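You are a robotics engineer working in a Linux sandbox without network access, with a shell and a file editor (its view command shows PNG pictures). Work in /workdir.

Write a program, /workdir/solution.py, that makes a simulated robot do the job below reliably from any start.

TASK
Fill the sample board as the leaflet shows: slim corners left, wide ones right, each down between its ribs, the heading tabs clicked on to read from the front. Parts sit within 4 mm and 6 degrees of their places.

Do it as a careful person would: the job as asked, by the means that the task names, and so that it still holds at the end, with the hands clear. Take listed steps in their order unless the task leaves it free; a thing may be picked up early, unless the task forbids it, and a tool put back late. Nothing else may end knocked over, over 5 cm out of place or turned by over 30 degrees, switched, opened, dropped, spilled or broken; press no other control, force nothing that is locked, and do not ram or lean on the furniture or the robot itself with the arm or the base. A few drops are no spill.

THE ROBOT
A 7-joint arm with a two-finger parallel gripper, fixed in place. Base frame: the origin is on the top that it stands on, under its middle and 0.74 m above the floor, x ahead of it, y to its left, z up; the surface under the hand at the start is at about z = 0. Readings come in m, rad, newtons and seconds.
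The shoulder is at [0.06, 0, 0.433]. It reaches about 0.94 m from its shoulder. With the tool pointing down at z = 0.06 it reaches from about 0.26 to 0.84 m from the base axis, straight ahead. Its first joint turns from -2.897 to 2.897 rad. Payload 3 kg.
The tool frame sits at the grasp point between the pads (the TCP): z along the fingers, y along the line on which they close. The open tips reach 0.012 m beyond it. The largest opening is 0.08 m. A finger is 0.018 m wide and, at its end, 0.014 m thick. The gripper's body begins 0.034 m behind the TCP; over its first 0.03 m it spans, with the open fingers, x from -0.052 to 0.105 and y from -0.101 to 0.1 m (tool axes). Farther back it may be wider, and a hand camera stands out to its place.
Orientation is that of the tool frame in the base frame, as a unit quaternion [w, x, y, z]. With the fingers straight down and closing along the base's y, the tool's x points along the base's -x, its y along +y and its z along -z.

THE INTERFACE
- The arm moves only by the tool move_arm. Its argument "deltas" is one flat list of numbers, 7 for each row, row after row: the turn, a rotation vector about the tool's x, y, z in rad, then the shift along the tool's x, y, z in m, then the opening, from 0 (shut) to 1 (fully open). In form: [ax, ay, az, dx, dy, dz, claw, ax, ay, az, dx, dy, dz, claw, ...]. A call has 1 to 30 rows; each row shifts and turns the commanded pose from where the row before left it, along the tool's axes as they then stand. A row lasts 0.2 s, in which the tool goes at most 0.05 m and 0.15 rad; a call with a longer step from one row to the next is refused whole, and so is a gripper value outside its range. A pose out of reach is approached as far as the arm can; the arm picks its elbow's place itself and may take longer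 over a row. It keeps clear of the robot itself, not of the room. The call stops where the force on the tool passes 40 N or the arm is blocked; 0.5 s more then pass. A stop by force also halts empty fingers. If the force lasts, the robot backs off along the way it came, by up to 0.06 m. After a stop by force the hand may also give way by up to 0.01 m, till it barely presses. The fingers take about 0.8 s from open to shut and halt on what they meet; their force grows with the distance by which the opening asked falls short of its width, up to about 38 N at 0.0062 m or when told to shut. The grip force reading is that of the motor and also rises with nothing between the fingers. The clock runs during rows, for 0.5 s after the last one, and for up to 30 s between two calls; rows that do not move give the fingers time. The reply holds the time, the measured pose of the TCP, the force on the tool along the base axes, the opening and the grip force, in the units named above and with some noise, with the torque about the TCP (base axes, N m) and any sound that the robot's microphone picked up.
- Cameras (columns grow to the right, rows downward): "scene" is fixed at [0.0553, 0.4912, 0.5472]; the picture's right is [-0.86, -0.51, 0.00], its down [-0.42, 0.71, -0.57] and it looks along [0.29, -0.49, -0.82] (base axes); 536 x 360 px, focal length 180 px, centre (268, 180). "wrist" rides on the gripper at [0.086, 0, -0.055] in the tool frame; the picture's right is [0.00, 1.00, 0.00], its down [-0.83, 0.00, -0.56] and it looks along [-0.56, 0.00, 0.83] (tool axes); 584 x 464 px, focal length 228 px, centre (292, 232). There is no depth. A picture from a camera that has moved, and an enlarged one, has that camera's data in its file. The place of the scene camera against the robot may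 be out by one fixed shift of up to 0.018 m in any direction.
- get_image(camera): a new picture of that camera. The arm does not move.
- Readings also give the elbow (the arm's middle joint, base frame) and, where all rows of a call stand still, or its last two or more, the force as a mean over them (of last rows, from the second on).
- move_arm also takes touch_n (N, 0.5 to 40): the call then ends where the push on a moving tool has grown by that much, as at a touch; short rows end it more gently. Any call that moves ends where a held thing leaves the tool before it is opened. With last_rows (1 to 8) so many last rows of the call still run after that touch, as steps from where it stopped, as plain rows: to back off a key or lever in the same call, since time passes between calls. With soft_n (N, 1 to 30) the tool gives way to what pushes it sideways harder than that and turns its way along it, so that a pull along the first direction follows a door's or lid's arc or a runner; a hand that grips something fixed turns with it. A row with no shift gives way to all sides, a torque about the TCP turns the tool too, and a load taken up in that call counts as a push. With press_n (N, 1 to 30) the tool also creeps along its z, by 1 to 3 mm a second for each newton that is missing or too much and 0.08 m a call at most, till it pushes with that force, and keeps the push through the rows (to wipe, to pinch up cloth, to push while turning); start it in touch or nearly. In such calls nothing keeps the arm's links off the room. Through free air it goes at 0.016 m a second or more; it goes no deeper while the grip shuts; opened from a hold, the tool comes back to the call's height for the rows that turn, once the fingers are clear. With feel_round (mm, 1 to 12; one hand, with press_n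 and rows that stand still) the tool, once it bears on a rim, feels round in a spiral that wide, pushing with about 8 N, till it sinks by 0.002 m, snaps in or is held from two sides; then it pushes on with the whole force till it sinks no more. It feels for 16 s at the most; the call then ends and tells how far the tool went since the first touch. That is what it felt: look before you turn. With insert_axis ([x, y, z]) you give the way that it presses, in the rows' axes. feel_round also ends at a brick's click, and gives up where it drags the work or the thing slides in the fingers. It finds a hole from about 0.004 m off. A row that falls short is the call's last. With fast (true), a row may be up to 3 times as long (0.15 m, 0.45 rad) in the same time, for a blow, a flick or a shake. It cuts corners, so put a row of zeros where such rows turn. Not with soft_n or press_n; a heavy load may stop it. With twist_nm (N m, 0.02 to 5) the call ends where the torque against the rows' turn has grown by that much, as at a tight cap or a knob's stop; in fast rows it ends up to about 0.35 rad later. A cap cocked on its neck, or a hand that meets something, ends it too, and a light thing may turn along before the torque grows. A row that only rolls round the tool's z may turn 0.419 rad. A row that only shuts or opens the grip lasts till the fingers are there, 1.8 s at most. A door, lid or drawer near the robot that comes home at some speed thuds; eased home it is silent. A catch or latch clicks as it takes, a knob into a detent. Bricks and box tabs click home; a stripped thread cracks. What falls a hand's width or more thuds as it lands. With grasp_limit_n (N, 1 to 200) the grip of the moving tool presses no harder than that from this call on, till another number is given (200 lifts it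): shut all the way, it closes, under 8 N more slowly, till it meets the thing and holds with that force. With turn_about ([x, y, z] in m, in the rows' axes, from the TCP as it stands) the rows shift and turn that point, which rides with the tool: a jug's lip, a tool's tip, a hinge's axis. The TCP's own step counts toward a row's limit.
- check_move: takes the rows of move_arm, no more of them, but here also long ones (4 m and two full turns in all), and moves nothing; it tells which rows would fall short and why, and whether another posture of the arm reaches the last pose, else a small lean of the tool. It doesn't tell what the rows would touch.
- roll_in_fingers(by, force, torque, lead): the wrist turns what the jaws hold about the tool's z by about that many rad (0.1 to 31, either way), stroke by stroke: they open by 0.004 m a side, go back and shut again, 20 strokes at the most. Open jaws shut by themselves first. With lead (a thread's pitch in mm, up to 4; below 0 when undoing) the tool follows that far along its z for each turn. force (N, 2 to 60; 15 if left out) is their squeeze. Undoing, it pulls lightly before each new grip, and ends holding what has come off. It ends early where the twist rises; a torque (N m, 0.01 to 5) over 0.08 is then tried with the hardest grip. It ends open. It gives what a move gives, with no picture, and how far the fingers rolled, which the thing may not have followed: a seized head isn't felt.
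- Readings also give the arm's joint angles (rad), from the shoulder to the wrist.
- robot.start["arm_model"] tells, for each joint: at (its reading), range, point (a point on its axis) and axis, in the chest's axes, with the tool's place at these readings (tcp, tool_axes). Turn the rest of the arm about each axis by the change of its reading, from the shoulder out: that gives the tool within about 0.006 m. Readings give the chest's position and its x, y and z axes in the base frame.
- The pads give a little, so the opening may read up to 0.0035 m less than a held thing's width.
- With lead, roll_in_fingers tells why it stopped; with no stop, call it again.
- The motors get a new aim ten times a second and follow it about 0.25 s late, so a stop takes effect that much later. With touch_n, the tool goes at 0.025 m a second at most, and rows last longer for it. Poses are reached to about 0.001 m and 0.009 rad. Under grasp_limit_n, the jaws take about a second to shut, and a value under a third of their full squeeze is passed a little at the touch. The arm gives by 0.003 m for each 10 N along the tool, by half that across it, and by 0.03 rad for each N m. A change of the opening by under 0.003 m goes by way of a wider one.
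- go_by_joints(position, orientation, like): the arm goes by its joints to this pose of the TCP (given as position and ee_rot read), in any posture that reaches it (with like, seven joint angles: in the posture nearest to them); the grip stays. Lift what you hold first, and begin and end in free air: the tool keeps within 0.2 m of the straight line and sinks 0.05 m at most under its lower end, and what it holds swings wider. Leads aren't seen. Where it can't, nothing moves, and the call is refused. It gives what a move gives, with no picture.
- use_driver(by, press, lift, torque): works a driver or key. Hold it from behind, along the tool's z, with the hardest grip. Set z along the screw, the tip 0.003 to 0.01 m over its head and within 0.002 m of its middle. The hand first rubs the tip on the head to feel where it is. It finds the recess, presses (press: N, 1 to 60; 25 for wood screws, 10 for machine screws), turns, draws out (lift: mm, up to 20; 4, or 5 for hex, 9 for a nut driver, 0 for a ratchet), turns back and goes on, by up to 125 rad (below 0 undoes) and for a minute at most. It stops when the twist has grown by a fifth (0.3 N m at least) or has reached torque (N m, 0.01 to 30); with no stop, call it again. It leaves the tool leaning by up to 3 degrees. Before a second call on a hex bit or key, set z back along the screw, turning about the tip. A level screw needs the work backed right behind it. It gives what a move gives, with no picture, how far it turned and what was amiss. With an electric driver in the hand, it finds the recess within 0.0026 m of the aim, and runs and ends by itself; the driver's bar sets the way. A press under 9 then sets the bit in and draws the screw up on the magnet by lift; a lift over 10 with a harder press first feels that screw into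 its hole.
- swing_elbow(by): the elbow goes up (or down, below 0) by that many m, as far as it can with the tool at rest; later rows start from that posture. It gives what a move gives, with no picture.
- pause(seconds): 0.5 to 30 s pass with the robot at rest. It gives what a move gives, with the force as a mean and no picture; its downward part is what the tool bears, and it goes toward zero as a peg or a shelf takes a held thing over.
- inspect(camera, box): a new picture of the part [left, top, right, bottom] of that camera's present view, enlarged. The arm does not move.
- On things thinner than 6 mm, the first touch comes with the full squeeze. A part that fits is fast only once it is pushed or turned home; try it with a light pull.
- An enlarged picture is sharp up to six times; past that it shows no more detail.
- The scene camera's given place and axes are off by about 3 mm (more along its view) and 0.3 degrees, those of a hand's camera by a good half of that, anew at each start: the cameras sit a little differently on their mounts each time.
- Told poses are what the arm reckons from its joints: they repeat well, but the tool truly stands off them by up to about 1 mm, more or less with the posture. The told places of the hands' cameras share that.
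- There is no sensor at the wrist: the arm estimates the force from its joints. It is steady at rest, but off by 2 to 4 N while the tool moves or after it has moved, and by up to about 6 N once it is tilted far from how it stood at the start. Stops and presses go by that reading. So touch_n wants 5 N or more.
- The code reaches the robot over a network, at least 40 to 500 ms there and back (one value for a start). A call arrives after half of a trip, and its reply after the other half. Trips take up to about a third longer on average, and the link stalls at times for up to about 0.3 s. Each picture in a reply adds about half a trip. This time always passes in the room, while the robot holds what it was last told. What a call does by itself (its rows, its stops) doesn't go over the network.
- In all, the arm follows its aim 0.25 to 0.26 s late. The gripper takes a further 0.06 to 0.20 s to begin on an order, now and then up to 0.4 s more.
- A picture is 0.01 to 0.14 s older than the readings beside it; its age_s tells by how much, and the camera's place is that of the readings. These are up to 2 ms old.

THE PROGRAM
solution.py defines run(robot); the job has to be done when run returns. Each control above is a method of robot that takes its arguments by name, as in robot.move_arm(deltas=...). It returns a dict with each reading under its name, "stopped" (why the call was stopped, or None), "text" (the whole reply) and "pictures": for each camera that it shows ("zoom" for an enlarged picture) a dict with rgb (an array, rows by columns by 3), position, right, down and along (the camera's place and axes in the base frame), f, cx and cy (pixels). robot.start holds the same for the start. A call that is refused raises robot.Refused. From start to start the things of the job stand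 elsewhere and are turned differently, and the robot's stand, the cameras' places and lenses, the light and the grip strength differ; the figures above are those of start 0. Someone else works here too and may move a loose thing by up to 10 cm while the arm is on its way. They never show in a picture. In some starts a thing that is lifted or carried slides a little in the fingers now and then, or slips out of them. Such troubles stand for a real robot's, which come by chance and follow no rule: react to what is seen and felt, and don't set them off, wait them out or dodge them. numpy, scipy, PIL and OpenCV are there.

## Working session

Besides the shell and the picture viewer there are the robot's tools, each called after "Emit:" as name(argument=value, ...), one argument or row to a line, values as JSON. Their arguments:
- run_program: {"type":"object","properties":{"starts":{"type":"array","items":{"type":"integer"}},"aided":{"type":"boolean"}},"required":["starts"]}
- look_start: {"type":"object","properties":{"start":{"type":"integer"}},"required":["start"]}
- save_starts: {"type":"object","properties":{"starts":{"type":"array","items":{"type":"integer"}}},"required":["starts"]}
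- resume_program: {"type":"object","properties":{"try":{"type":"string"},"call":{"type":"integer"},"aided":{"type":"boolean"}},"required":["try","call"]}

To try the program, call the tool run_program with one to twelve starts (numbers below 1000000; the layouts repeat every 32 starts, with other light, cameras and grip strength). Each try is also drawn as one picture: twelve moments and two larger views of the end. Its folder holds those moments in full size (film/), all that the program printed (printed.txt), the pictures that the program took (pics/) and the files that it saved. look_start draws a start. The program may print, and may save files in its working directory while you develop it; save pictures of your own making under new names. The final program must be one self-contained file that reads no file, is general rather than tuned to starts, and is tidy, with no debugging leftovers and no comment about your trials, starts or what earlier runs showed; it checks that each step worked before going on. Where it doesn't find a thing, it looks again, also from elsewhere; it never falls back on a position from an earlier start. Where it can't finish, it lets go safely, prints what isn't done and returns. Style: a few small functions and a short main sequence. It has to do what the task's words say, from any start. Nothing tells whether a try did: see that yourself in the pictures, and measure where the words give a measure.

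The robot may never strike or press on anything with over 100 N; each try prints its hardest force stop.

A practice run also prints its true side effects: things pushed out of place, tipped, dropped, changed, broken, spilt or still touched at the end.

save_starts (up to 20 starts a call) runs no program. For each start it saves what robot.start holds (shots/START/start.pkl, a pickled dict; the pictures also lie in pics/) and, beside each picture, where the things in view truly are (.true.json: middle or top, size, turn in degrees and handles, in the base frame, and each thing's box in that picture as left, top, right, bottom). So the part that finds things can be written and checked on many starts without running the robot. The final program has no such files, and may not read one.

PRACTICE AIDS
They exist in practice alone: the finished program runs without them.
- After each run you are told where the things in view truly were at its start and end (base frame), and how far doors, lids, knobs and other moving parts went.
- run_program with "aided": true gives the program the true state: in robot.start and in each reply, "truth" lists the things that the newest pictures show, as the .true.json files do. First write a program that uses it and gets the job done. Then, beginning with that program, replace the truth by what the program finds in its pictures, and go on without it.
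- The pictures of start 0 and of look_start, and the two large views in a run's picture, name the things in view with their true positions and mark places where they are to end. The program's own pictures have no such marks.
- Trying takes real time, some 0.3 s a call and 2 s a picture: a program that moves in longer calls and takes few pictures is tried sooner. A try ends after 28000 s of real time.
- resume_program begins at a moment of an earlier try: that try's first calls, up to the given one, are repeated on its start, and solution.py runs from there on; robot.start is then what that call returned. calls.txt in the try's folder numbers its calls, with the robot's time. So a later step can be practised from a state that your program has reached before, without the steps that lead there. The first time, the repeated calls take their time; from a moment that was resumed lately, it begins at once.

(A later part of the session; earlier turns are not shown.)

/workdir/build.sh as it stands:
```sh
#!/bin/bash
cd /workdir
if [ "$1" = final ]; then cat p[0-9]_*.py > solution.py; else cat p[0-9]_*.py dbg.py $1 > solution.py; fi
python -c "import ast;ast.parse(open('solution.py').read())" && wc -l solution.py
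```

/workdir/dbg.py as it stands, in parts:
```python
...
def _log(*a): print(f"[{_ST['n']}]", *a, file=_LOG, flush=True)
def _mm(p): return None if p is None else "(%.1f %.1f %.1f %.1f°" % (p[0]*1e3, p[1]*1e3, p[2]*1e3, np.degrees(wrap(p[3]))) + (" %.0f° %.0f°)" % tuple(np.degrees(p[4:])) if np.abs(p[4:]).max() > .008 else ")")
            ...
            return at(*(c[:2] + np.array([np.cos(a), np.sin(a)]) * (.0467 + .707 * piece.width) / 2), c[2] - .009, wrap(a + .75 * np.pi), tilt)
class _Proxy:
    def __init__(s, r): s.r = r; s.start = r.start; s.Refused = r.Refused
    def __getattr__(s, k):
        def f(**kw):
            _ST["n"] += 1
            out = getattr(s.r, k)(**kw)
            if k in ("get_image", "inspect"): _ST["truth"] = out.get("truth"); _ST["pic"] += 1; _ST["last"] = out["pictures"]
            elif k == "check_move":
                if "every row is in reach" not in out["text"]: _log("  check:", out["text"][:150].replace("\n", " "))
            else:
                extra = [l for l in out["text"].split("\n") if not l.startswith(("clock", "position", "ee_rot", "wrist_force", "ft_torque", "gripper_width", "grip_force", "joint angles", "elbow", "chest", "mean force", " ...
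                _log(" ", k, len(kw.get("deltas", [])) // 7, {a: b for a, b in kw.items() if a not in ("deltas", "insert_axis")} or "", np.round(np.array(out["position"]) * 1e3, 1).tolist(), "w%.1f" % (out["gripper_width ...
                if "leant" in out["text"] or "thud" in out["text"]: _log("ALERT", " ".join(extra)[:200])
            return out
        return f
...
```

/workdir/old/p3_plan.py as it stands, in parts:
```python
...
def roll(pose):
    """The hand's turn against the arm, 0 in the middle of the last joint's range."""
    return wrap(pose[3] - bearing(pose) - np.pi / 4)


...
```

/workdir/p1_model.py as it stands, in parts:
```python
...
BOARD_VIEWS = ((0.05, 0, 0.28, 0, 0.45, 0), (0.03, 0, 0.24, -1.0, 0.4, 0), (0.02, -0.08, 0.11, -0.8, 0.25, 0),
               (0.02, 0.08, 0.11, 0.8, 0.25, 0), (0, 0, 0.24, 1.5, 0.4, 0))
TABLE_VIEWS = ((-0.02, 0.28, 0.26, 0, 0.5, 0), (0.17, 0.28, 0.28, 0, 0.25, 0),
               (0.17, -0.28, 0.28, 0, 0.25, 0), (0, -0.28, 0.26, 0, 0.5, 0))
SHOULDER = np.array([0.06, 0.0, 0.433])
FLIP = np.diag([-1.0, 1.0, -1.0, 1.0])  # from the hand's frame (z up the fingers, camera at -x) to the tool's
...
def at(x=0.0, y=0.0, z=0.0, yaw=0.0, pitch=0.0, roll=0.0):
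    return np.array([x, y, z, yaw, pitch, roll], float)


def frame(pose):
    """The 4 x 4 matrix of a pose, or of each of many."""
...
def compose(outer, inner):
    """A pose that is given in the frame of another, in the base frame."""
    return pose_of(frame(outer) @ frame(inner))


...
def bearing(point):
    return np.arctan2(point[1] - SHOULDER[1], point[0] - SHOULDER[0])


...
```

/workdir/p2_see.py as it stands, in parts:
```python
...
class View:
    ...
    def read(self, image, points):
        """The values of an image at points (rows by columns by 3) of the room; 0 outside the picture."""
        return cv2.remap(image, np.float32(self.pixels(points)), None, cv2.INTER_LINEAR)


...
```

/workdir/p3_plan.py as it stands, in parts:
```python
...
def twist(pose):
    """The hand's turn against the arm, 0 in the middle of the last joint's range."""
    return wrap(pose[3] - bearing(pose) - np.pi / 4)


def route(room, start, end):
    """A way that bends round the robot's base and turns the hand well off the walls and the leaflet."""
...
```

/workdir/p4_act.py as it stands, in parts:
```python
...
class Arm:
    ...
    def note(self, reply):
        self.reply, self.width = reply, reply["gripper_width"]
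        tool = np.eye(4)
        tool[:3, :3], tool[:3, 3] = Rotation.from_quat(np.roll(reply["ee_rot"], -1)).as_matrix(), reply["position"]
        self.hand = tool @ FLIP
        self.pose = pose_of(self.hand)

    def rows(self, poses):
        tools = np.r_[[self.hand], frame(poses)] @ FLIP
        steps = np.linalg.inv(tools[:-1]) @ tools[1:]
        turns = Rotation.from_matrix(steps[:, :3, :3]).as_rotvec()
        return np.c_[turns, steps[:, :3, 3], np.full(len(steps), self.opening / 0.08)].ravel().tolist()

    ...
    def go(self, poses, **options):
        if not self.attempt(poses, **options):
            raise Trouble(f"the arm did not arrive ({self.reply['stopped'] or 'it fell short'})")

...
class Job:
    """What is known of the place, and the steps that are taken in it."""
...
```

```bash
cd /workdir; for s in 5 14; do grep -h "SEAT\|OFFSET\|PRINT\|CAL\|ALERT\|press_n\|cpu" runs/013_start$s/log.txt | sed 's/move_arm 8 {.press_n.: \([0-9]*\), .feel_round.: 4}.*q4 [0-9.]* /p\1 /; s/stopped in row [0-9]*: //; s/the tool went since the first touch//' | cut -c1-170 | awk '/OFFSET/{o=$3 $4;next} /SEAT/{print "    ",o,$3,$4,$5,$6,$7,$8,$9;next} {print}' | head -75; echo; done | head -100
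```

```text
[12] CAL [ 1.3  1.3 -2.5 -0.4 -0.1  2.2] (367.4 -72.9 0.0 -1.1°) 0.123
[33] ALERT heard: thud
[33] PRINT Trying again: the arm did not arrive (the held thing left the tool; the commanded pose is now the measured one).
[46] CAL [ 1.3  1.6 -2.6  0.6 -0.4 -2.3] (366.8 -72.8 0.0 -0.8°) 0.149
[90]   p10 t150 the force on the tool passed its limit at 40 N (the readings are from after the stop) : [-0.0014, 0.0005, -0.0011]
     (0,0) slim red corner True (-0.8 0.7 -0.6
[96] ALERT the forearm leant on something, up to 36 N
[96] PRINT Trying again: the arm did not arrive (the arm was blocked; the commanded pose is now the measured one).
[97] ALERT the forearm leant on something, up to 7 N
[109] CAL [ 1.3  1.1 -2.4 -0.9 -0.2  0. ] (366.9 -72.7 0.0 -0.9°) 0.081
[120] ALERT the forearm leant on something, up to 29 N
[120] PRINT Trying again: the arm did not arrive (the arm was blocked (forearm on something outside); the commanded pose is now the measured one).
[121] ALERT the forearm leant on something, up to 11 N
[133] CAL [ 1.5  1.1 -2.4 -1.  -0.8  1.1] (367.0 -72.7 0.0 -1.0°) 0.121
[144] ALERT the forearm leant on something, up to 26 N
[146] ALERT the forearm leant on something, up to 30 N
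[146] PRINT Trying again: the arm did not arrive (the arm was blocked (forearm on something outside); the commanded pose is now the measured one).
[147] ALERT the forearm leant on something, up to 4 N
[159] CAL [ 1.5  0.7 -2.5 -2.3 -0.4  1.4] (367.0 -72.7 0.0 -1.0°) 0.119
[170] ALERT the forearm leant on something, up to 31 N
[170] PRINT Trying again: the arm did not arrive (the arm was blocked; the commanded pose is now the measured one).
[171] ALERT the forearm leant on something, up to 5 N
[182]   p10 t369 the force on the tool passed its limit at 40 N (the readings are from after the stop) : [0.0006, -0.0006, 0.0]
     (-2,0) slim gold corner True (1.1 -0.4 -0.1
[196]   p10 t391 it sank and bears again, or is held from two sides : [0.0002, -0.0009, -0.0037]
     (0,2) slim white corner True (0.8 -1.5 0.0
[210]   p10 t412 the force on the tool passed its limit at 40 N (the readings are from after the stop) : [-0.0029, 0.0018, -0.0049]
     (0,-2) slim black corner True (-2.5 1.2 -0.3
[230]   p10 t438 it sank and bears again, or is held from two sides : [-0.0052, -0.0028, -0.0048]
     (3,0) medium red corner True (-4.3 -2.5 -0.4
[244]   p10 t461 it sank and bears again, or is held from two sides : [0.0006, 0.0015, -0.0043]
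     (-3,0) medium brown corner True (0.8 1.3 0.1
[250] ALERT the forearm leant on something, up to 40 N
[250] PRINT Trying again: the arm did not arrive (the arm was blocked; the commanded pose is now the measured one).
[251] ALERT the forearm leant on something, up to 16 N
[252] ALERT the forearm leant on something, up to 8 N
[263] CAL [ 0.5  2.  -2.8  1.4  1.3  1. ] (365.1 -73.3 0.0 -0.7°) 0.117
[280] PRINT The medium gold corner does not sit right and is taken anew.
[297]   p10 t570 it sank and bears again, or is held from two sides : [0.0036, -0.001, -0.0044]
     (0,3) medium gold corner True (3.2 -1.0 0.9
[312]   p10 t596 it sank and bears again, or is held from two sides : [-0.0021, 0.0032, -0.0047]
     (0,-3) medium white corner True (-2.0 3.0 -1.2
[326]   p10 t622 it sank and bears again, or is held from two sides : [0.0014, -0.0013, -0.004]
     (3,3) medium black corner True (2.0 -2.5 -0.5
[340]   p10 t650 it sank and bears again, or is held from two sides : [0.005, -0.0016, -0.0049]
     (-3,-3) wide red corner True (4.6 -1.9 -0.6
[354]   p10 t678 it sank and bears again, or is held from two sides : [-0.0029, -0.0005, -0.0072]
     (3,-3) wide brown corner True (-2.8 0.4 1.7
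[368]   p10 t706 it sank and bears again, or is held from two sides : [0.0058, 0.0007, -0.0048]
     (-3,3) wide gold corner True (5.1 0.5 0.1
[382]   p10 t728 it sank and bears again, or is held from two sides : [-0.002, -0.0016, -0.005]
     (4,0) wide white corner True (-1.8 -1.7 -0.1
[396]   p10 t753 it sank and bears again, or is held from two sides : [0.0019, 0.0032, -0.0049]
     (-4,0) wide black corner True (1.9 3.0 0.3
[399] PRINT Trying again: there is no way to take the slim tab to its place.
[406] PRINT Trying again: the board was not found.
[413] PRINT Trying again: the board was not found.
[420] PRINT Trying again: the board was not found.
[451]   p25 t828 it sank and bears again, or is held from two sides : [-0.0005, -0.0049, -0.0073] heard: snap
     (0,3) medium tab True (0.0 -4.2 0.1 0.5°)
[466] ALERT the forearm leant on something, up to 9 N
[468] PRINT Trying again: the fingers missed the wide tab.
[475] PRINT Trying again: the board was not found.
[482] PRINT Trying again: the board was not found.
[489] PRINT Trying again: the board was not found.
[496] PRINT Stopped: the board was not found.
[497] PRINT Not done: slim brown corner, slim white corner, slim tab, wide tab
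[497] cpu 140.715031889

[12] CAL [-0.4 -1.8 -1.9 -0.   3.4  4.9] (361.7 -67.8 0.0 0.1°) 0.096
[34]   p10 t78 the force on the tool passed its limit at 40 N (the readings are from after the stop) : [0.001, -0.0008, -0.003]
     (0,0) slim red corner True (0.4 -0.5 -0.7
[48]   p10 t104 it sank and bears again, or is held from two sides : [0.0007, -0.001, -0.0032]
     (2,0) slim brown corner True (-0.1 -1.6 -0.1
[62]   p10 t140 the force on the tool passed its limit at 40 N (the readings are from after the stop) : [0.0012, 0.0034, -0.0047]
     (-2,0) slim gold corner True (1.9 2.9 -0.6
[76]   p10 t174  : [-0.0004, -0.0028, -0.0005]
     (0,2) slim white corner True (-0.1 -2.2 -0.5
[90]   p10 t203 it sank and bears again, or is held from two sides : [-0.0017, 0.0002, -0.0036]
     (0,-2) slim black corner True (-2.2 -0.2 0.0
[110]   p10 t234 it sank and bears again, or is held from two sides : [-0.0037, -0.0043, -0.0052]
     (3,0) medium red corner True (-3.7 -3.3 -0.4
[124]   p10 t264 it sank and bears again, or is held from two sides : [-0.0001, -0.0015, -0.0004]
     (-3,0) medium brown corner True (-0.6 -1.7 -0.6
[138]   p10 t290 it sank and bears again, or is held from two sides : [-0.0023, -0.0021, -0.0048]
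     (0,0) medium brown corner True (-1.9 -2.0 -0.1
[152]   p10 t315 it sank and bears again, or is held from two sides : [-0.004, -0.0024, -0.0047]
     (0,0) medium brown corner True (-4.4 -3.1 -0.4
[160] PRINT Trying again: the arm did not arrive (the force on the tool changed by as much as was asked; the commanded pose now lies on the row's line, as far along as th
[173] CAL [-0.7 -1.7 -1.8 -0.3  3.7  6.4] (356.5 -70.6 0.0 0.0°) 0.098
[191] ALERT the forearm leant on something, up to 14 N
[191] PRINT Trying again: the arm did not arrive (the arm was blocked; the commanded pose is now the measured one).
[192] ALERT the forearm leant on something, up to 11 N
[193] ALERT the forearm leant on something, up to 6 N
[204] CAL [ 0.1 -1.6 -1.6  0.   2.2  3.7] (356.5 -70.7 0.0 0.2°) 0.101
[215] ALERT the forearm leant on something, up to 90 N
[215] PRINT Trying again: the arm did not arrive (the arm was blocked (forearm on something outside); the commanded pose is now the measured one).
[216] ALERT the forearm leant on something, up to 22 N
[217] ALERT the forearm leant on something, up to 6 N
[228] CAL [-0.2 -1.7 -1.8 -0.   2.6  4.3] (356.5 -70.7 0.0 0.1°) 0.097
```

```bash
cd /workdir && L=runs/013_start5/log.txt; awk -F'[][]' '($2>=25 && $2<=35) || ($2>=86 && $2<=98) || ($2>=117 && $2<=121) || ($2>=246 && $2<=251)' $L | cut -c1-190; grep -n "^9[3-7]\b" runs/013_start5/calls.txt | cut -c1-200; ls runs/013_start5/film
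```

```text
[27] CHOOSE slim red corner at (453.6 193.3 0.0 155.8°) grasp (33.0 4.2 20.1 -90.0° 17° 0°) w 0.066 to goal
[28]   move_arm 22  [421.7, 202.7, 61.2] w80.0 F [-3.0, 1.0, 1.0] q4 2.40 t55  
[29] refit slim red corner pic 11 score 0.95 moved (-0.2 0.5 0.0 0.3°) err (0.6 -0.0 0.0 0.1°) true-goal None
[30]   move_arm 2 {'touch_n': 8} [421.3, 203.4, 20.0] w80.0 F [-1.0, -2.0, 0.0] q4 2.34 t58  
[31]   move_arm 1  [421.1, 203.1, 19.9] w65.2 F [-2.0, 0.0, 1.0] q4 2.34 t60  
[32]   move_arm 3  [421.9, 203.3, 62.9] w65.2 F [-2.0, -1.0, 1.0] q4 2.40 t61  
[33]   move_arm 10  [322.7, 76.8, 71.1] w0.0 F [-0.0, 0.0, 1.0] q4 2.79 t63 stopped in row 10: the held thing left the tool heard: thud
[33] ALERT heard: thud
[33] PRINT Trying again: the arm did not arrive (stopped in row 10: the held thing left the tool; the commanded pose is now the measured one).
[34]   move_arm 1  [323.2, 77.8, 70.7] w0.0 F [-2.0, 1.0, -0.0] q4 2.79 t64  
[35]   move_arm 19  [380.1, 48.7, 339.6] w79.4 F [-3.0, 1.0, 1.0] q4 2.58 t68  
[86]   move_arm 3  [423.8, 194.8, 61.5] w65.2 F [-2.0, 1.0, 1.0] q4 2.36 t143  
[87]   move_arm 10  [252.2, 58.4, 62.4] w65.2 F [-2.0, 1.0, 2.0] q4 2.89 t145  
[88] held  slim red corner pic 25 score 0.97 moved (-0.5 0.0 0.0 0.0°) err (0.2 -0.2 1.4 0.2°) true-goal (-1.4 1.0 27.0 -0.2°)
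[88] OFFSET (0, 0)
[89]   move_arm 2  [253.2, 56.8, 43.0] w65.2 F [-2.0, 0.0, 1.0] q4 2.83 t147  
[90]   move_arm 8 {'press_n': 10, 'feel_round': 4} [252.2, 57.9, 33.5] w65.2 F [-1.0, 0.0, 3.0] q4 2.81 t150 stopped in row 8: the force on the tool passed its limit at 40 N (the readings ar
[90] SEAT slim red corner True (-0.8 0.7 -0.6 0.4°) mit at 40 N (the readings are from after the stop) False
[91]   move_arm 1  [252.2, 57.9, 33.5] w79.0 F [-2.0, -0.0, -0.0] q4 2.81 t151  
[92]   move_arm 2  [252.5, 57.1, 61.8] w79.0 F [-2.0, -1.0, 0.0] q4 2.89 t152  
[93] refit slim red corner pic 26 score 0.95 moved (-0.3 0.5 1.2 0.6°) err (1.1 -1.0 1.2 -0.3°) true-goal (-1.4 1.5 0.0 0.8°)
[95] CHOOSE slim brown corner at (285.8 332.5 0.0 130.6°) grasp (6.0 33.0 18.0 -180.0°) w 0.066 to goal
[96]   move_arm 20  [255.9, 312.9, 59.9] w79.0 F [-1.0, 1.0, 0.0] q4 2.52 t157 stopped in row 20: the arm was blocked the forearm leant on something, up to 36 N
[96] ALERT the forearm leant on something, up to 36 N
[96] PRINT Trying again: the arm did not arrive (stopped in row 20: the arm was blocked; the commanded pose is now the measured one).
[97]   move_arm 1  [256.0, 312.9, 65.2] w79.0 F [-2.0, 1.0, -1.0] q4 2.53 t158  the forearm leant on something, up to 7 N
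[97] ALERT the forearm leant on something, up to 7 N
[98]   move_arm 18  [379.6, 51.9, 340.2] w79.0 F [-3.0, 0.0, 1.0] q4 2.57 t163  
[117] FOUND slim red:=(-0.8 0.9 0.5 0.6°); slim brown:(286.5 333.5 0.0 131.2°); slim gold:(349.7 -453.6 0.0 163.9°); slim white:(332.8 164.7 0.0 118.6°); slim black:(321.9 -323.7 0.0 139.8°)
[119] CHOOSE slim brown corner at (286.5 333.5 0.0 131.2°) grasp (6.0 33.0 18.0 -180.0°) w 0.066 to goal
[120]   move_arm 27  [258.5, 312.5, 59.7] w79.0 F [-1.0, -0.0, 0.0] q4 2.52 t220 stopped in row 27: the arm was blocked (forearm on something outside) the forearm leant on something, up to 2
[120] ALERT the forearm leant on something, up to 29 N
[120] PRINT Trying again: the arm did not arrive (stopped in row 27: the arm was blocked (forearm on something outside); the commanded pose is now the measured one).
[121]   move_arm 1  [258.0, 312.9, 64.9] w79.0 F [-2.0, -1.0, 0.0] q4 2.53 t220  the forearm leant on something, up to 11 N
[121] ALERT the forearm leant on something, up to 11 N
[246]   move_arm 2  [299.4, -54.2, 60.5] w79.0 F [-2.0, 0.0, -1.0] q4 2.70 t463  
[247] refit medium brown corner pic 72 score 0.78 moved (-1.0 -1.0 -1.0 0.9°) err (1.0 -0.0 -1.0 -0.1°) true-goal (-2.0 -1.0 0.0 1.0°)
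[249] CHOOSE medium gold corner at (476.0 324.9 0.0 133.5°) grasp (33.0 8.5 18.0 -90.0°) w 0.066 to goal
[250]   move_arm 17  [447.8, 327.6, 62.4] w79.0 F [-1.0, -0.0, -1.0] q4 2.20 t467 stopped in row 17: the arm was blocked the forearm leant on something, up to 40 N
[250] ALERT the forearm leant on something, up to 40 N
[250] PRINT Trying again: the arm did not arrive (stopped in row 17: the arm was blocked; the commanded pose is now the measured one).
[251]   move_arm 1  [448.5, 328.0, 65.3] w79.0 F [-2.0, 2.0, -0.0] q4 2.20 t468  the forearm leant on something, up to 16 N
[251] ALERT the forearm leant on something, up to 16 N
93:93 151.9 s get_image
94:94 152.4 s check_move
95:95 152.4 s check_move
96:96 157.3 s move_arm
97:97 158.0 s move_arm
00_0s.png
01_30s.png
02_68s.png
03_117s.png
04_150s.png
05_193s.png
06_255s.png
07_336s.png
08_415s.png
09_553s.png
10_706s.png
11_878s.png
```

View /workdir/runs/013_start5/film.png

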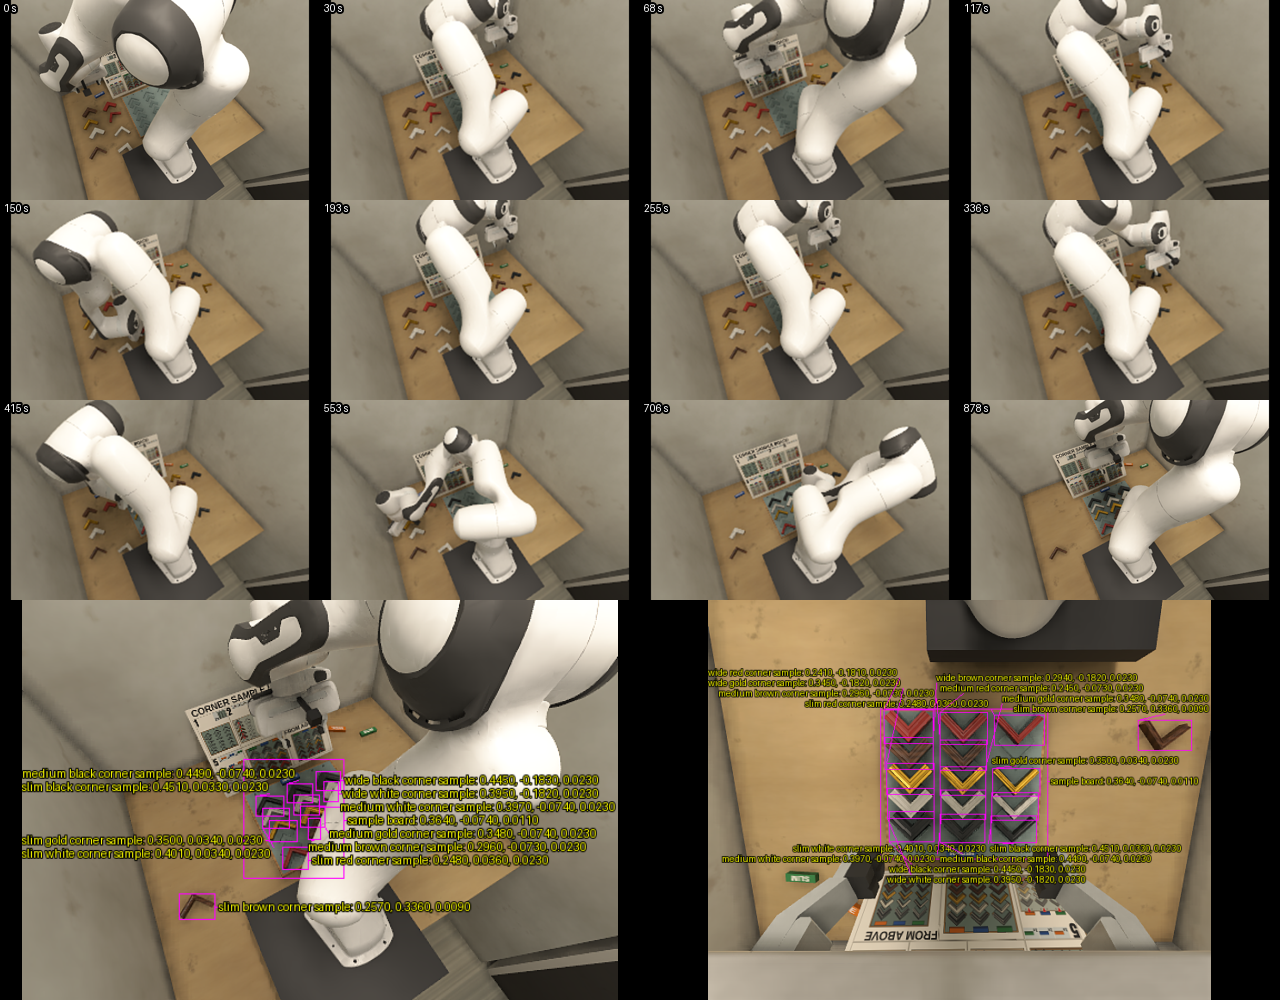

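```bash
cd /workdir && python - <<'E'
s=open('dbg.py').read()
s=s.replace('''"q4 %.2f t%.0f" % (out["joint angles"][3], out["clock"])''','''"q4 %.2f side %.0f t%.0f" % (out["joint angles"][3], _side(out) * 1e3, out["clock"])''')
s=s.replace('class _Proxy:','''def _side(out):
    b = bearing(out["position"]); return (np.array(out["elbow"]) - SHOULDER) @ [-np.sin(b), np.cos(b), 0]
class _Proxy:''')
open('dbg.py','w').write(s)
E
cat > x_elbow.py <<'E'
def _run(robot):
    job = Job(robot); arm = job.arm; b = at(.367, -.073)
    def show(t): r = arm.reply; _log("Q", t, _mm(arm.pose), np.round(r["joint angles"], 2).tolist(), "elbow", np.round(np.array(r["elbow"]) * 1e3).tolist(), "side %.0f" % (_side(r) * 1e3), "t%.1f" % r["clock"])
    show("start")
    P = [at(.38, .05, .34, 0, .45)] + [compose(b, p) for p in BOARD_VIEWS + TABLE_VIEWS]
    Q = [at(.42, .2, .08, 1.15, .3), at(.26, .057, .08, .78, .3), at(.28, .25, .08, -.8), at(.3, .02, .08, -.8), at(.32, -.4, .08, 1.3), at(.35, .055, .08, .78), at(.35, -.3, .08, 2.2), at(.45, .25, .08, -1.2), at(.3, -.16, .08, .78)]
    for swing in (0, 1):
        for p in P + Q:
            arm.go(route(None, arm.pose, p)); show("")
            if swing:
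                arm.note(robot.swing_elbow(by=.2)); show("   swung")
        if not swing: arm.note(robot.swing_elbow(by=.2)); show("   swung"); _log("Q", arm.reply["text"][:600])
E
./build.sh x_elbow.py
```

```text
922 solution.py
```

Emit:
run_program(
  starts=[5],
)

```text
start 5: the program ran to its end; ended at 134 s after 46 calls; force stops 0; side effects: none; picture: runs/014_start5/film.png
truly, at the start (base frame, m): sample board middle [0.367, -0.073, 0.011], turned -91.0 degrees; slim white corner sample middle [0.305, 0.172, 0.009], turned -106.0 degrees; slim brown corner sample middle [0.257, 0.336, 0.009], turned -95.0 degrees; slim red corner sample middle [0.427, 0.184, 0.009], turned -69.0 degrees; medium white corner sample middle [0.197, 0.188, 0.009], turned -123.0 degrees; medium gold corner sample middle [0.445, 0.325, 0.009], turned -90.0 degrees; wide white corner sample middle [0.369, 0.308, 0.009], turned -92.0 degrees; wide gold corner sample middle [0.509, -0.317, 0.009], turned -87.0 degrees; wide brown corner sample middle [0.529, 0.309, 0.009], turned -92.0 degrees; wide red corner sample middle [0.509, 0.184, 0.009], turned -89.0 degrees; blue heading tab middle [0.623, 0.213, 0.007], turned -82.0 degrees; orange heading tab middle [0.643, -0.346, 0.007], turned 59.0 degrees; sample board leaflet middle [0.644, -0.065, 0.133], turned -90.0 degrees
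truly, at the end (base frame, m): sample board middle [0.367, -0.073, 0.011], turned -91.0 degrees; slim white corner sample middle [0.305, 0.172, 0.009], turned -106.0 degrees; slim gold corner sample middle [0.325, -0.466, 0.009], turned -61.0 degrees; slim brown corner sample middle [0.257, 0.336, 0.009], turned -95.0 degrees; slim red corner sample middle [0.427, 0.184, 0.009], turned -69.0 degrees; medium white corner sample middle [0.197, 0.188, 0.009], turned -123.0 degrees; medium gold corner sample middle [0.445, 0.325, 0.009], turned -90.0 degrees; wide white corner sample middle [0.369, 0.308, 0.009], turned -92.0 degrees; wide brown corner sample middle [0.529, 0.309, 0.009], turned -92.0 degrees; wide red corner sample middle [0.509, 0.184, 0.009], turned -89.0 degrees; blue heading tab middle [0.623, 0.213, 0.007], turned -82.0 degrees; orange heading tab middle [0.643, -0.346, 0.007], turned 59.0 degrees; sample board leaflet middle [0.644, -0.065, 0.133], turned -90.0 degrees
1 prints; last: solution.py", line 905, in run
    try: _run(_Proxy(robot))
         ~~~~^^^^^^^^^^^^^^^
  File "solution.py", line 919, in _run
    arm.go(route(None, arm.pose, p)); show("")
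    ~~~~~~^^^^^^^^^^^^^^^^^^^^^^^^^^
  File "solution.py", line 631, in go
    raise Trouble(f"the arm did not arrive ({self.reply['stopped'] or 'it fell short'})")
<run_path>.Trouble: the arm did not arrive (it fell short)
```

```bash
cd /workdir && grep -h " Q \|ALERT\|Error\|Refused" runs/014_start5/log.txt | sed 's/\.0\b//g' | cut -c1-170; grep swing_elbow runs/014_start5/log.txt | head -3
```

```text
[0] Q start (427.7 216.6 329 -0.1°) [0.49, -0.21, 0.04, 2.59, 0.01, 0.75, 0.52] elbow [72, 10, 759] side 2 t0
[1] Q  (380.2 50.4 339.3 -0° 26° -0°) [0.32, -0.28, -0.19, 2.58, 0.01, 1.28, 0.14] elbow [55, -18, 759] side -17 t2
[2] Q  (416.5 -73.3 280.2 0.2° 26° 0°) [0.17, -0.04, -0.34, 2.51, -0.09, 1.13, -0.11] elbow [127, -16, 752] side -2 t4.1
[3] Q  (396.5 -72.9 239.9 -57.4° 23° 0°) [0.08, -0.07, -0.39, 2.69, 0.3, 0.86, 0.46] elbow [116, -27, 754] side -14 t7.3
[4] Q  (386.8 -153.3 110.8 -45.8° 15° -0°) [0.03, 0.4, -0.39, 2.61, 0.59, 0.47, -0.12] elbow [254, -25, 695] side 60 t9.8
[5] Q  (386.8 7.5 109.7 45.8° 14° -0°) [0.47, 0.34, -0.37, 2.77, -0.17, 0.24, -0.52] elbow [232, 54, 706] side 50 t13.8
[6] Q  (367.7 -72.6 238.9 86.2° 23° 0°) [0.88, -0.48, -1.09, 2.89, -1.18, 0.9, -0.7] elbow [46, -131, 732] side -131 t17.4
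[7] Q  (346.9 206.1 260 -0.2° 28° -0°) [1.39, -0.04, -0.88, 2.57, 0.24, 1.05, 0.36] elbow [129, 26, 751] side -19 t21.4
[8] Q  (538.1 207.5 280.5 -0° 14° -0°) [1.28, 0.41, -0.94, 2.1, 0.46, 1.09, 0.06] elbow [173, 143, 704] side 86 t23.5
[9] Q  (535.7 -353.2 277.3 0.1° 14° 0°) [0.25, 0.68, -0.98, 1.85, 0.45, 1.13, -0.91] elbow [304, -8, 650] side 139 t27.7
[10] Q  (367.7 -352.6 261.7 0° 29° 0°) [0.44, 0.59, -1.21, 2.23, 0.22, 1.07, -0.95] elbow [274, 15, 679] side 171 t29.6
[11] Q  (420.1 199.5 78.9 65.7° 18° -0°) [1.13, 0.61, -0.48, 2.43, 0.31, 0.46, -0.75] elbow [197, 203, 649] side 111 t34.6
[12] Q  (260.4 56.1 79.6 44.9° 17° -0°) [0.82, 0.43, -0.18, 2.97, 0.71, 0.05, -0.85] elbow [212, 140, 686] side 94 t37.1
[13] Q  (281.2 250.2 80 -46.2°) [1.27, 0.51, -0.14, 2.63, 1.49, 0.07, 0.46] elbow [138, 212, 669] side 82 t41.7
[14] Q  (300.7 20 80.4 -45.8°) [0.87, 0.51, -0.39, 2.77, 2.08, 0.21, -0.76] elbow [226, 150, 671] side 136 t45
[15] Q  (320.3 -399.9 78.1 74.5° 0° 1°) [-0.17, 0.78, -0.66, 2.28, 1.17, 0.48, -3.09] elbow [317, -96, 610] side 163 t51.1
[16] Q  (349.3 54.5 81.7 44.8° -1° 0°) [0.69, 0.49, -0.19, 2.67, 1.81, 0.1, -2.07] elbow [240, 129, 673] side 93 t56.2
[17] Q  (349.5 -299.3 82 125.7°) [-0.43, 0.55, -0.2, 2.51, 0.86, 0.13, -3.66] elbow [265, -112, 661] side 69 t61.1
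[19] Q  (448.8 248.5 81.2 -68.5°) [1.24, 0.68, -0.51, 2.35, 1.06, 0.36, 1] elbow [180, 228, 634] side 128 t69.3
[20] Q  (299.6 -159.9 78.9 44.8°) [0.14, 0.53, -0.38, 2.69, 1.83, 0.2, -2.81] elbow [288, 2, 667] side 128 t74.7
[21] Q    swung (299.7 -159.8 79 44.8°) [0.14, 0.53, -0.38, 2.69, 1.83, 0.2, -2.8] elbow [288, 2, 667] side 128 t75.6
[21] Q clock: 75.6
[22] Q  (379.5 50.8 340.1 -0.2° 26° -0°) [2.2, 0.55, -2.1, 2.56, 0.43, 1.39, -0.27] elbow [41, 146, 725] side 147 t80.1
[23] Q    swung (380.2 50.2 339.8 -0.2° 26° -0°) [2.57, 0.36, -2.45, 2.57, 0.24, 1.32, -0.08] elbow [46, 71, 751] side 72 t81.4
[24] Q  (416.6 -73.2 279.7 -0.1° 26° -0°) [2.13, 0.06, -2.3, 2.51, -0.03, 1.12, -0.16] elbow [130, 3, 752] side 17 t83.7
[25] Q    swung (416.6 -73 279.7 -0.1° 26° -0°) [2.13, 0.06, -2.3, 2.51, -0.03, 1.12, -0.16] elbow [130, 3, 752] side 17 t84.6
[26] Q  (397.3 -73.4 240.2 -57.1° 23° 0°) [2.14, 0.08, -2.44, 2.68, 0.39, 0.89, 0.38] elbow [125, -4, 753] side 10 t87.5
[27] Q    swung (397.3 -73.4 240.1 -57° 23° -0°) [2.14, 0.08, -2.44, 2.67, 0.39, 0.89, 0.38] elbow [126, -4, 753] side 10 t88.4
[28] Q  (386.9 -153 110.4 -46.2° 14° 0°) [2.03, -0.43, -2.62, 2.63, -0.41, 0.41, 0.61] elbow [184, -158, 690] side -91 t90.9
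[29] Q    swung (386.8 -153.1 110.1 -46.3° 14° 0°) [2.21, -0.39, -2.75, 2.64, -0.22, 0.38, 0.47] elbow [199, -135, 696] side -63 t92
[30] Q  (386.1 7.3 109.8 46.1° 14° 0°) [2.29, -0.46, -2.42, 2.68, -1.13, 0.57, 0.14] elbow [231, -111, 688] side -115 t96
[31] Q    swung (386.3 7.1 109.7 46° 15° 0°) [2.76, -0.35, -2.83, 2.71, -0.86, 0.4, -0.04] elbow [237, -43, 704] side -47 t97.3
[32] Q  (367.4 -72.9 239.8 85.9° 23° 0°) [2.36, 0.35, -2.41, 2.98, -0.39, 0.45, -1.22] elbow [63, 75, 751] side 74 t101
[33] Q    swung (367 -72.9 239.6 85.9° 23° -0°) [2.54, 0.3, -2.63, 2.97, -0.57, 0.48, -1.09] elbow [62, 48, 756] side 47 t102.1
[34] Q  (346 207.4 261.1 0° 28° 0°) [2.41, 0.09, -1.89, 2.56, 0.37, 1.09, 0.25] elbow [109, 61, 750] side 21 t106.2
[35] Q    swung (346.4 207.3 261.1 0.2° 28° 0°) [2.41, 0.09, -1.89, 2.56, 0.36, 1.09, 0.26] elbow [110, 60, 750] side 19 t107
[36] Q  (537.5 206.9 278.9 0.1° 15° -0°) [2.52, -0.48, -2.09, 2.11, -0.35, 1.06, 0.65] elbow [249, -47, 695] side -118 t109.3
[37] Q    swung (537.2 207 279.4 0.1° 15° -0°) [2.74, -0.35, -2.33, 2.12, -0.18, 1.02, 0.52] elbow [233, -8, 710] side -76 t110.5
[38] Q  (536.1 -353.4 279.2 -0.1° 14° 0°) [1.94, -0.52, -2.47, 1.84, -0.49, 1.15, -0.29] elbow [186, -181, 674] side -70 t115
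[39] Q    swung (535.8 -353.3 278.9 -0.2° 14° 0°) [2.06, -0.48, -2.61, 1.85, -0.41, 1.12, -0.34] elbow [196, -165, 680] side -51 t116
[40] Q  (367.2 -353.1 260.1 0.4° 28° 0°) [1.67, -0.31, -2.39, 2.21, -0.57, 1.18, -0.36] elbow [131, -148, 716] side -44 t118
[41] Q    swung (367 -353.1 259.6 0.4° 28° 0°) [2.05, -0.24, -2.79, 2.22, -0.45, 1.13, -0.45] elbow [155, -121, 721] side -8 t119.3
[42] Q  (421.2 198.9 77.2 65.9° 18° 0°) [2.6, -0.95, -2.19, 2.32, -1.3, 1.02, 0.28] elbow [339, -89, 577] side -213 t124.2
[43] Q    swung (420.7 199.2 76.7 65.8° 17° 0°) [2.86, -0.74, -2.43, 2.35, -1.08, 0.79, 0.19] elbow [324, -22, 625] side -147 t125.4
[44] Q  (259.7 56.5 80.6 44.7° 17° -0°) [2.29, -0.6, -2.38, 2.86, -1.53, 0.64, 0.66] elbow [252, -133, 661] side -180 t127.9
[45] Q    swung (260.1 56.9 80.5 44.7° 17° 0°) [2.77, -0.44, -2.76, 2.87, -1.36, 0.38, 0.6] elbow [261, -46, 687] side -99 t129.3
[21]   swing_elbow 0 {'by': 0.2} [299.7, -159.8, 79.0] w80.0 F [0.0, -0.0, -0.0] q4 2.69 side 128 t76  out of reach, approached as far as the arm can: row 1
[23]   swing_elbow 0 {'by': 0.2} [380.2, 50.2, 339.8] w80.0 F [-2.0, 1.0, 2.0] q4 2.57 side 72 t81  out of reach, approached as far as the arm can: row 1
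[25]   swing_elbow 0 {'by': 0.2} [416.6, -73.0, 279.7] w80.0 F [-3.0, 2.0, 2.0] q4 2.51 side 17 t85  out of reach, approached as far as the arm can: row 1
```

```bash
cd /workdir
cat > x_elbow.py <<'E'
def upright(pose):
    turn = bearing(pose)
    lean = pose[4] * np.cos(pose[3] - turn)
    out = np.hypot(*(pose[:2] - SHOULDER[:2])) + 0.207 * np.sin(lean) - 0.088 * np.cos(lean)
    rise = pose[2] - SHOULDER[2] + 0.207 * np.cos(lean) + 0.088 * np.sin(lean)
    span, upper, fore = np.hypot(out, rise), 0.3266, 0.3928
    shoulder = np.arctan2(out, rise) - np.arccos((upper ** 2 + span ** 2 - fore ** 2) / (2 * upper * span)) - 0.2554
    elbow = np.pi + 0.467 - np.arccos((upper ** 2 + fore ** 2 - span ** 2) / (2 * upper * fore))
    return [turn, shoulder, 0, elbow, 0, np.pi - shoulder - elbow + lean, -twist(pose) - np.pi / 4]
def _run(robot):
    job = Job(robot); arm = job.arm; b = at(.367, -.073)
    _log("Q", [np.round(j["range"],2).tolist() for j in robot.start["arm_model"]["joints"]] if "joints" in robot.start["arm_model"] else robot.start["arm_model"])
    def show(t, p): r = arm.reply; _log("Q", t, _mm(p), "miss", _mm(arm.pose - p), np.round(r["joint angles"], 2).tolist(), "d", np.round(np.array(r["joint angles"]) - upright(p), 2).tolist(), "side %.0f" % (_side(r) * 1e3), "t%.1f" % r["clock"])
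    P = [at(.38, .05, .34, 0, .45)] + [compose(b, p) for p in BOARD_VIEWS + TABLE_VIEWS]
    Q = [at(.42, .2, .1, 1.15, .3), at(.28, .057, .1, .78, .3), at(.28, .25, .1, -.8), at(.34, .02, .1, -.8, .55), at(.32, -.3, .1, 1.3), at(.35, .055, .1, .78), at(.35, -.3, .1, 2.2), at(.4, 0, .1, .5, .8), at(.45, .25, .1, -1.2), at(.45, .22, .1, -1.1), at(.3, -.16, .1, .78, -.25)]
    for p in P + Q:
        q = np.roll(Rotation.from_matrix((frame(p) @ FLIP)[:3, :3]).as_quat(), 1)
        try: arm.note(robot.go_by_joints(position=p[:3].tolist(), orientation=q.tolist(), like=[float(a) for a in upright(p)])); show("", p)
        except robot.Refused as e: _log("Q refused", _mm(p), e)
    for p in (at(.25, .3, .03, -.8), at(.2, 0, .03, .78), at(.22, 0, .03, .78, .55), at(.1, -.3, .03, -.8)):
        _log("Q", robot.check_move(deltas=arm.rows([p]))["text"][:500])
E
./build.sh x_elbow.py
```

```text
931 solution.py
```

Emit:
run_program(
  starts=[5],
  aided=true,
)

```text
start 5: the program ran to its end; ended at 53 s after 25 calls; force stops 0; side effects: none; picture: runs/015_start5/film.png
truly, at the start (base frame, m): sample board middle [0.367, -0.073, 0.011], turned -91.0 degrees; slim white corner sample middle [0.305, 0.172, 0.009], turned -106.0 degrees; slim brown corner sample middle [0.257, 0.336, 0.009], turned -95.0 degrees; slim red corner sample middle [0.427, 0.184, 0.009], turned -69.0 degrees; medium white corner sample middle [0.197, 0.188, 0.009], turned -123.0 degrees; medium gold corner sample middle [0.445, 0.325, 0.009], turned -90.0 degrees; wide white corner sample middle [0.369, 0.308, 0.009], turned -92.0 degrees; wide gold corner sample middle [0.509, -0.317, 0.009], turned -87.0 degrees; wide brown corner sample middle [0.529, 0.309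, 0.009], turned -92.0 degrees; wide red corner sample middle [0.509, 0.184, 0.009], turned -89.0 degrees; blue heading tab middle [0.623, 0.213, 0.007], turned -82.0 degrees; orange heading tab middle [0.643, -0.346, 0.007], turned 59.0 degrees; sample board leaflet middle [0.644, -0.065, 0.133], turned -90.0 degrees
truly, at the end (base frame, m): sample board middle [0.367, -0.073, 0.011], turned -91.0 degrees; slim white corner sample middle [0.305, 0.172, 0.009], turned -106.0 degrees; slim brown corner sample middle [0.257, 0.336, 0.009], turned -95.0 degrees; slim red corner sample middle [0.427, 0.184, 0.009], turned -69.0 degrees; medium black corner sample middle [0.183, -0.323, 0.009], turned -89.0 degrees; medium white corner sample middle [0.197, 0.188, 0.009], turned -123.0 degrees; medium gold corner sample middle [0.445, 0.325, 0.009], turned -90.0 degrees; medium brown corner sample middle [0.441, -0.316, 0.009], turned -89.0 degrees; medium red corner sample middle [0.371, -0.313, 0.009], turned -94.0 degrees; wide white corner sample middle [0.369, 0.308, 0.009], turned -92.0 degrees; wide gold corner sample middle [0.509, -0.317, 0.009], turned -87.0 degrees; wide brown corner sample middle [0.529, 0.309, 0.009], turned -92.0 degrees; wide red corner sample middle [0.509, 0.184, 0.009], turned -89.0 degrees; blue heading tab middle [0.623, 0.213, 0.007], turned -82.0 degrees; orange heading tab middle [0.643, -0.346, 0.007], turned 59.0 degrees; sample board leaflet middle [0.644, -0.065, 0.133], turned -90.0 degrees
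0 prints; last:
```

```bash
cd /workdir && grep -h " Q \|ALERT\|Error\|Refused" runs/015_start5/log.txt | sed 's/\.0\b//g; s/, /,/g' | cut -c1-420
```

```text
[0] Q {'at': [0.49393,-0.20769,0.03979,2.59443,0.01239,0.75468,0.52569],'range': [[-2.86234,2.86234],[-1.72788,1.72788],[-2.86234,2.86234],[0.10472,3.03687],[-2.86234,2.86234],[-0.57596,3.12414],[-3.64774,2.07694]],'point': [[0.06,0,0],[0.06,0,0],[0.0026,-0.0309,0.3092],[0.0721,0.0102,0.3262],[0.3514,0.1728,0.1031],[0.3514,0.1728,0.1031],[0.4276,0.2169,-0.0039]],'axis': [[0,0,1],[-0.4741,0.8804,0],[-0.1816,-0.0978,0.
[1] Q  (380 50 340 0° 26° 0°) miss (0 -0.1 0 0.2°) [0.15,-0.28,-0.03,2.58,0.05,1.29,0.1] d [-0,0,-0.03,-0,0.05,0,-0.06] side -2 t1.5
[2] Q  (417 -73 280 0° 26° 0°) miss (0.3 -0.4 0 -0.2°) [-0.19,-0.04,0.01,2.51,-0.08,1.12,-0.12] d [0.01,0,0.01,-0,-0.08,0.01,0.08] side 2 t2.9
[3] Q  (397 -73 240 -57.3° 23° 0°) miss (0.6 -0.2 0.2 -0.2°) [-0.06,-0.06,-0.25,2.68,0.31,0.86,0.45] d [0.15,0.02,-0.25,-0.02,0.31,0.06,-0.34] side -11 t4.4
[4] Q  (387 -153 110 -45.8° 14° 0°) miss (0.1 0.1 0.2 -0.1°) [-0.55,0.36,0.09,2.64,0.13,0.38,0.21] d [-0.11,0,0.09,-0,0.13,0,-0.15] side -14 t5.9
[5] Q  (387 7 110 45.8° 14° 0°) miss (-0.3 0.5 0.2 0.1°) [0.37,0.33,-0.3,2.76,-0.27,0.26,-0.45] d [0.35,0.02,-0.3,-0.01,-0.27,0.04,0.33] side 37 t8.2
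[6] Q  (367 -73 240 85.9° 23° 0°) miss (0.1 -0.5 -0.1 -0.1°) [-0.69,-0.32,0.61,2.98,-0.49,0.47,-1.15] d [-0.45,-0.02,0.61,-0.05,-0.49,0.12,0.58] side 58 t10.6
[7] Q  (347 207 260 0° 29° 0°) miss (-0.3 0.5 -0.3 0.1°) [0.6,-0.02,-0.07,2.56,0.27,1.06,0.33] d [-0.03,0.02,-0.07,-0.02,0.27,0.05,-0.29] side -8 t13.7
[8] Q  (537 207 280 0° 14° 0°) miss (0 -0.3 -0.1 0.2°) [0.33,0.24,0.05,2.13,0.1,1,0.32] d [-0.08,0,0.05,-0,0.1,0.01,-0.09] side -8 t15.2
[9] Q  (537 -353 280 0° 14° 0°) miss (-0.2 -0.5 0.3 0.2°) [-0.54,0.42,-0.07,1.86,-0.12,1.07,-0.54] d [0.1,0,-0.07,-0,-0.12,0,0.1] side 14 t17.4
[10] Q  (367 -353 260 0° 29° 0°) miss (-0.1 -0.4 0 0°) [-0.56,0.23,-0.19,2.23,-0.32,1.09,-0.54] d [0.3,0.03,-0.19,-0.02,-0.32,0.06,0.32] side 29 t18.7
[11] Q  (420 200 100 65.9° 17° 0°) miss (-0.5 0.4 -0.4 0.2°) [0.7,0.47,-0.15,2.46,-0.22,0.48,-0.38] d [0.2,0.01,-0.15,-0.01,-0.22,0.03,0.26] side 30 t21.5
[12] Q  (280 57 100 44.7° 17° 0°) miss (0 0 -0.1 -0.2°) [0.62,0.29,-0.32,2.99,-0.32,0.15,-0.16] d [0.37,0.02,-0.32,-0.01,-0.32,0.03,0.37] side 36 t23.1
[13] Q  (280 250 100 -45.8°) miss (0 -0.2 -0.4 0°) [0.85,0.38,0.04,2.84,0.16,-0.08,1.52] d [0,0,0.04,-0,0.16,-0,-0.13] side 3 t26.2
[14] Q  (340 20 100 -45.8° 32° 0°) miss (0.3 0.1 0 -0.1°) [-0.43,0.38,0.33,2.73,0.46,0.52,0.26] d [-0.5,0.06,0.33,-0.06,0.46,0.15,-0.62] side -67 t29.1
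[15] Q  (320 -300 100 74.5°) miss (0 0 -0.2 -0°) [-0.88,0.43,0.01,2.66,-0.05,0.06,-2.12] d [-0.02,0,0.01,-0,-0.05,0,0.04] side -3 t33
[16] Q  (350 55 100 44.7°) miss (-0.8 0.2 -0.3 -0°) [0.12,0.37,0.15,2.94,0.34,-0.17,-0.85] d [-0.06,0.01,0.15,-0.01,0.34,-0,-0.26] side 0 t35.9
[17] Q  (350 -300 100 126.1°) miss (0 -0.2 -0.1 -0.1°) [-0.82,0.45,0.01,2.6,-0.05,0.09,-2.96] d [-0.02,0,0.01,-0,-0.05,-0,0.04] side -3 t39.5
[18] Q  (400 0 100 28.6° 46° 0°) miss (0.2 -0.2 0.3 0.1°) [0.28,0.56,-0.14,2.33,-0.22,1.02,-0.18] d [0.28,0.04,-0.14,-0.03,-0.22,0.07,0.32] side 55 t44
[19] Q  (450 250 100 -68.8°) miss (0.2 -0.4 -0.3 0.2°) [0.61,0.51,-0.03,2.45,0.06,0.19,1.72] d [0.04,0,-0.03,-0,0.06,0.01,-0.05] side 7 t47.3
[20] Q  (450 220 100 -63°) miss (-0.4 0.3 0.1 -0.1°) [0.52,0.48,-0.01,2.51,0.03,0.14,1.59] d [0.01,0,-0.01,0,0.03,-0.01,-0.02] side 2 t48.2
[21] Q  (300 -160 100 44.7° -14° 0°) miss (0.1 0 -0.2 0.1°) [-1.27,0.46,0.28,2.93,-0.64,-0.21,-1.16] d [-0.68,0.07,0.28,-0.05,-0.64,0.07,0.2] side -114 t52.8
[22] Q would fall short: row 1 (row 1: joint 4,6 at its end (1 is at the shoulder); short by 0.388 m and 1.326 rad; another posture of the arm reaches the last pose)
[23] Q would fall short: row 1 (row 1: the arm would meet the robot's body; short by 0.13 m and 0.175 rad; no clear posture reaches the last pose from here; it does with the tool turned by [0,0.524,0] rad about the base axes)
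[24] Q every row is in reach
[25] Q every row is in reach
```

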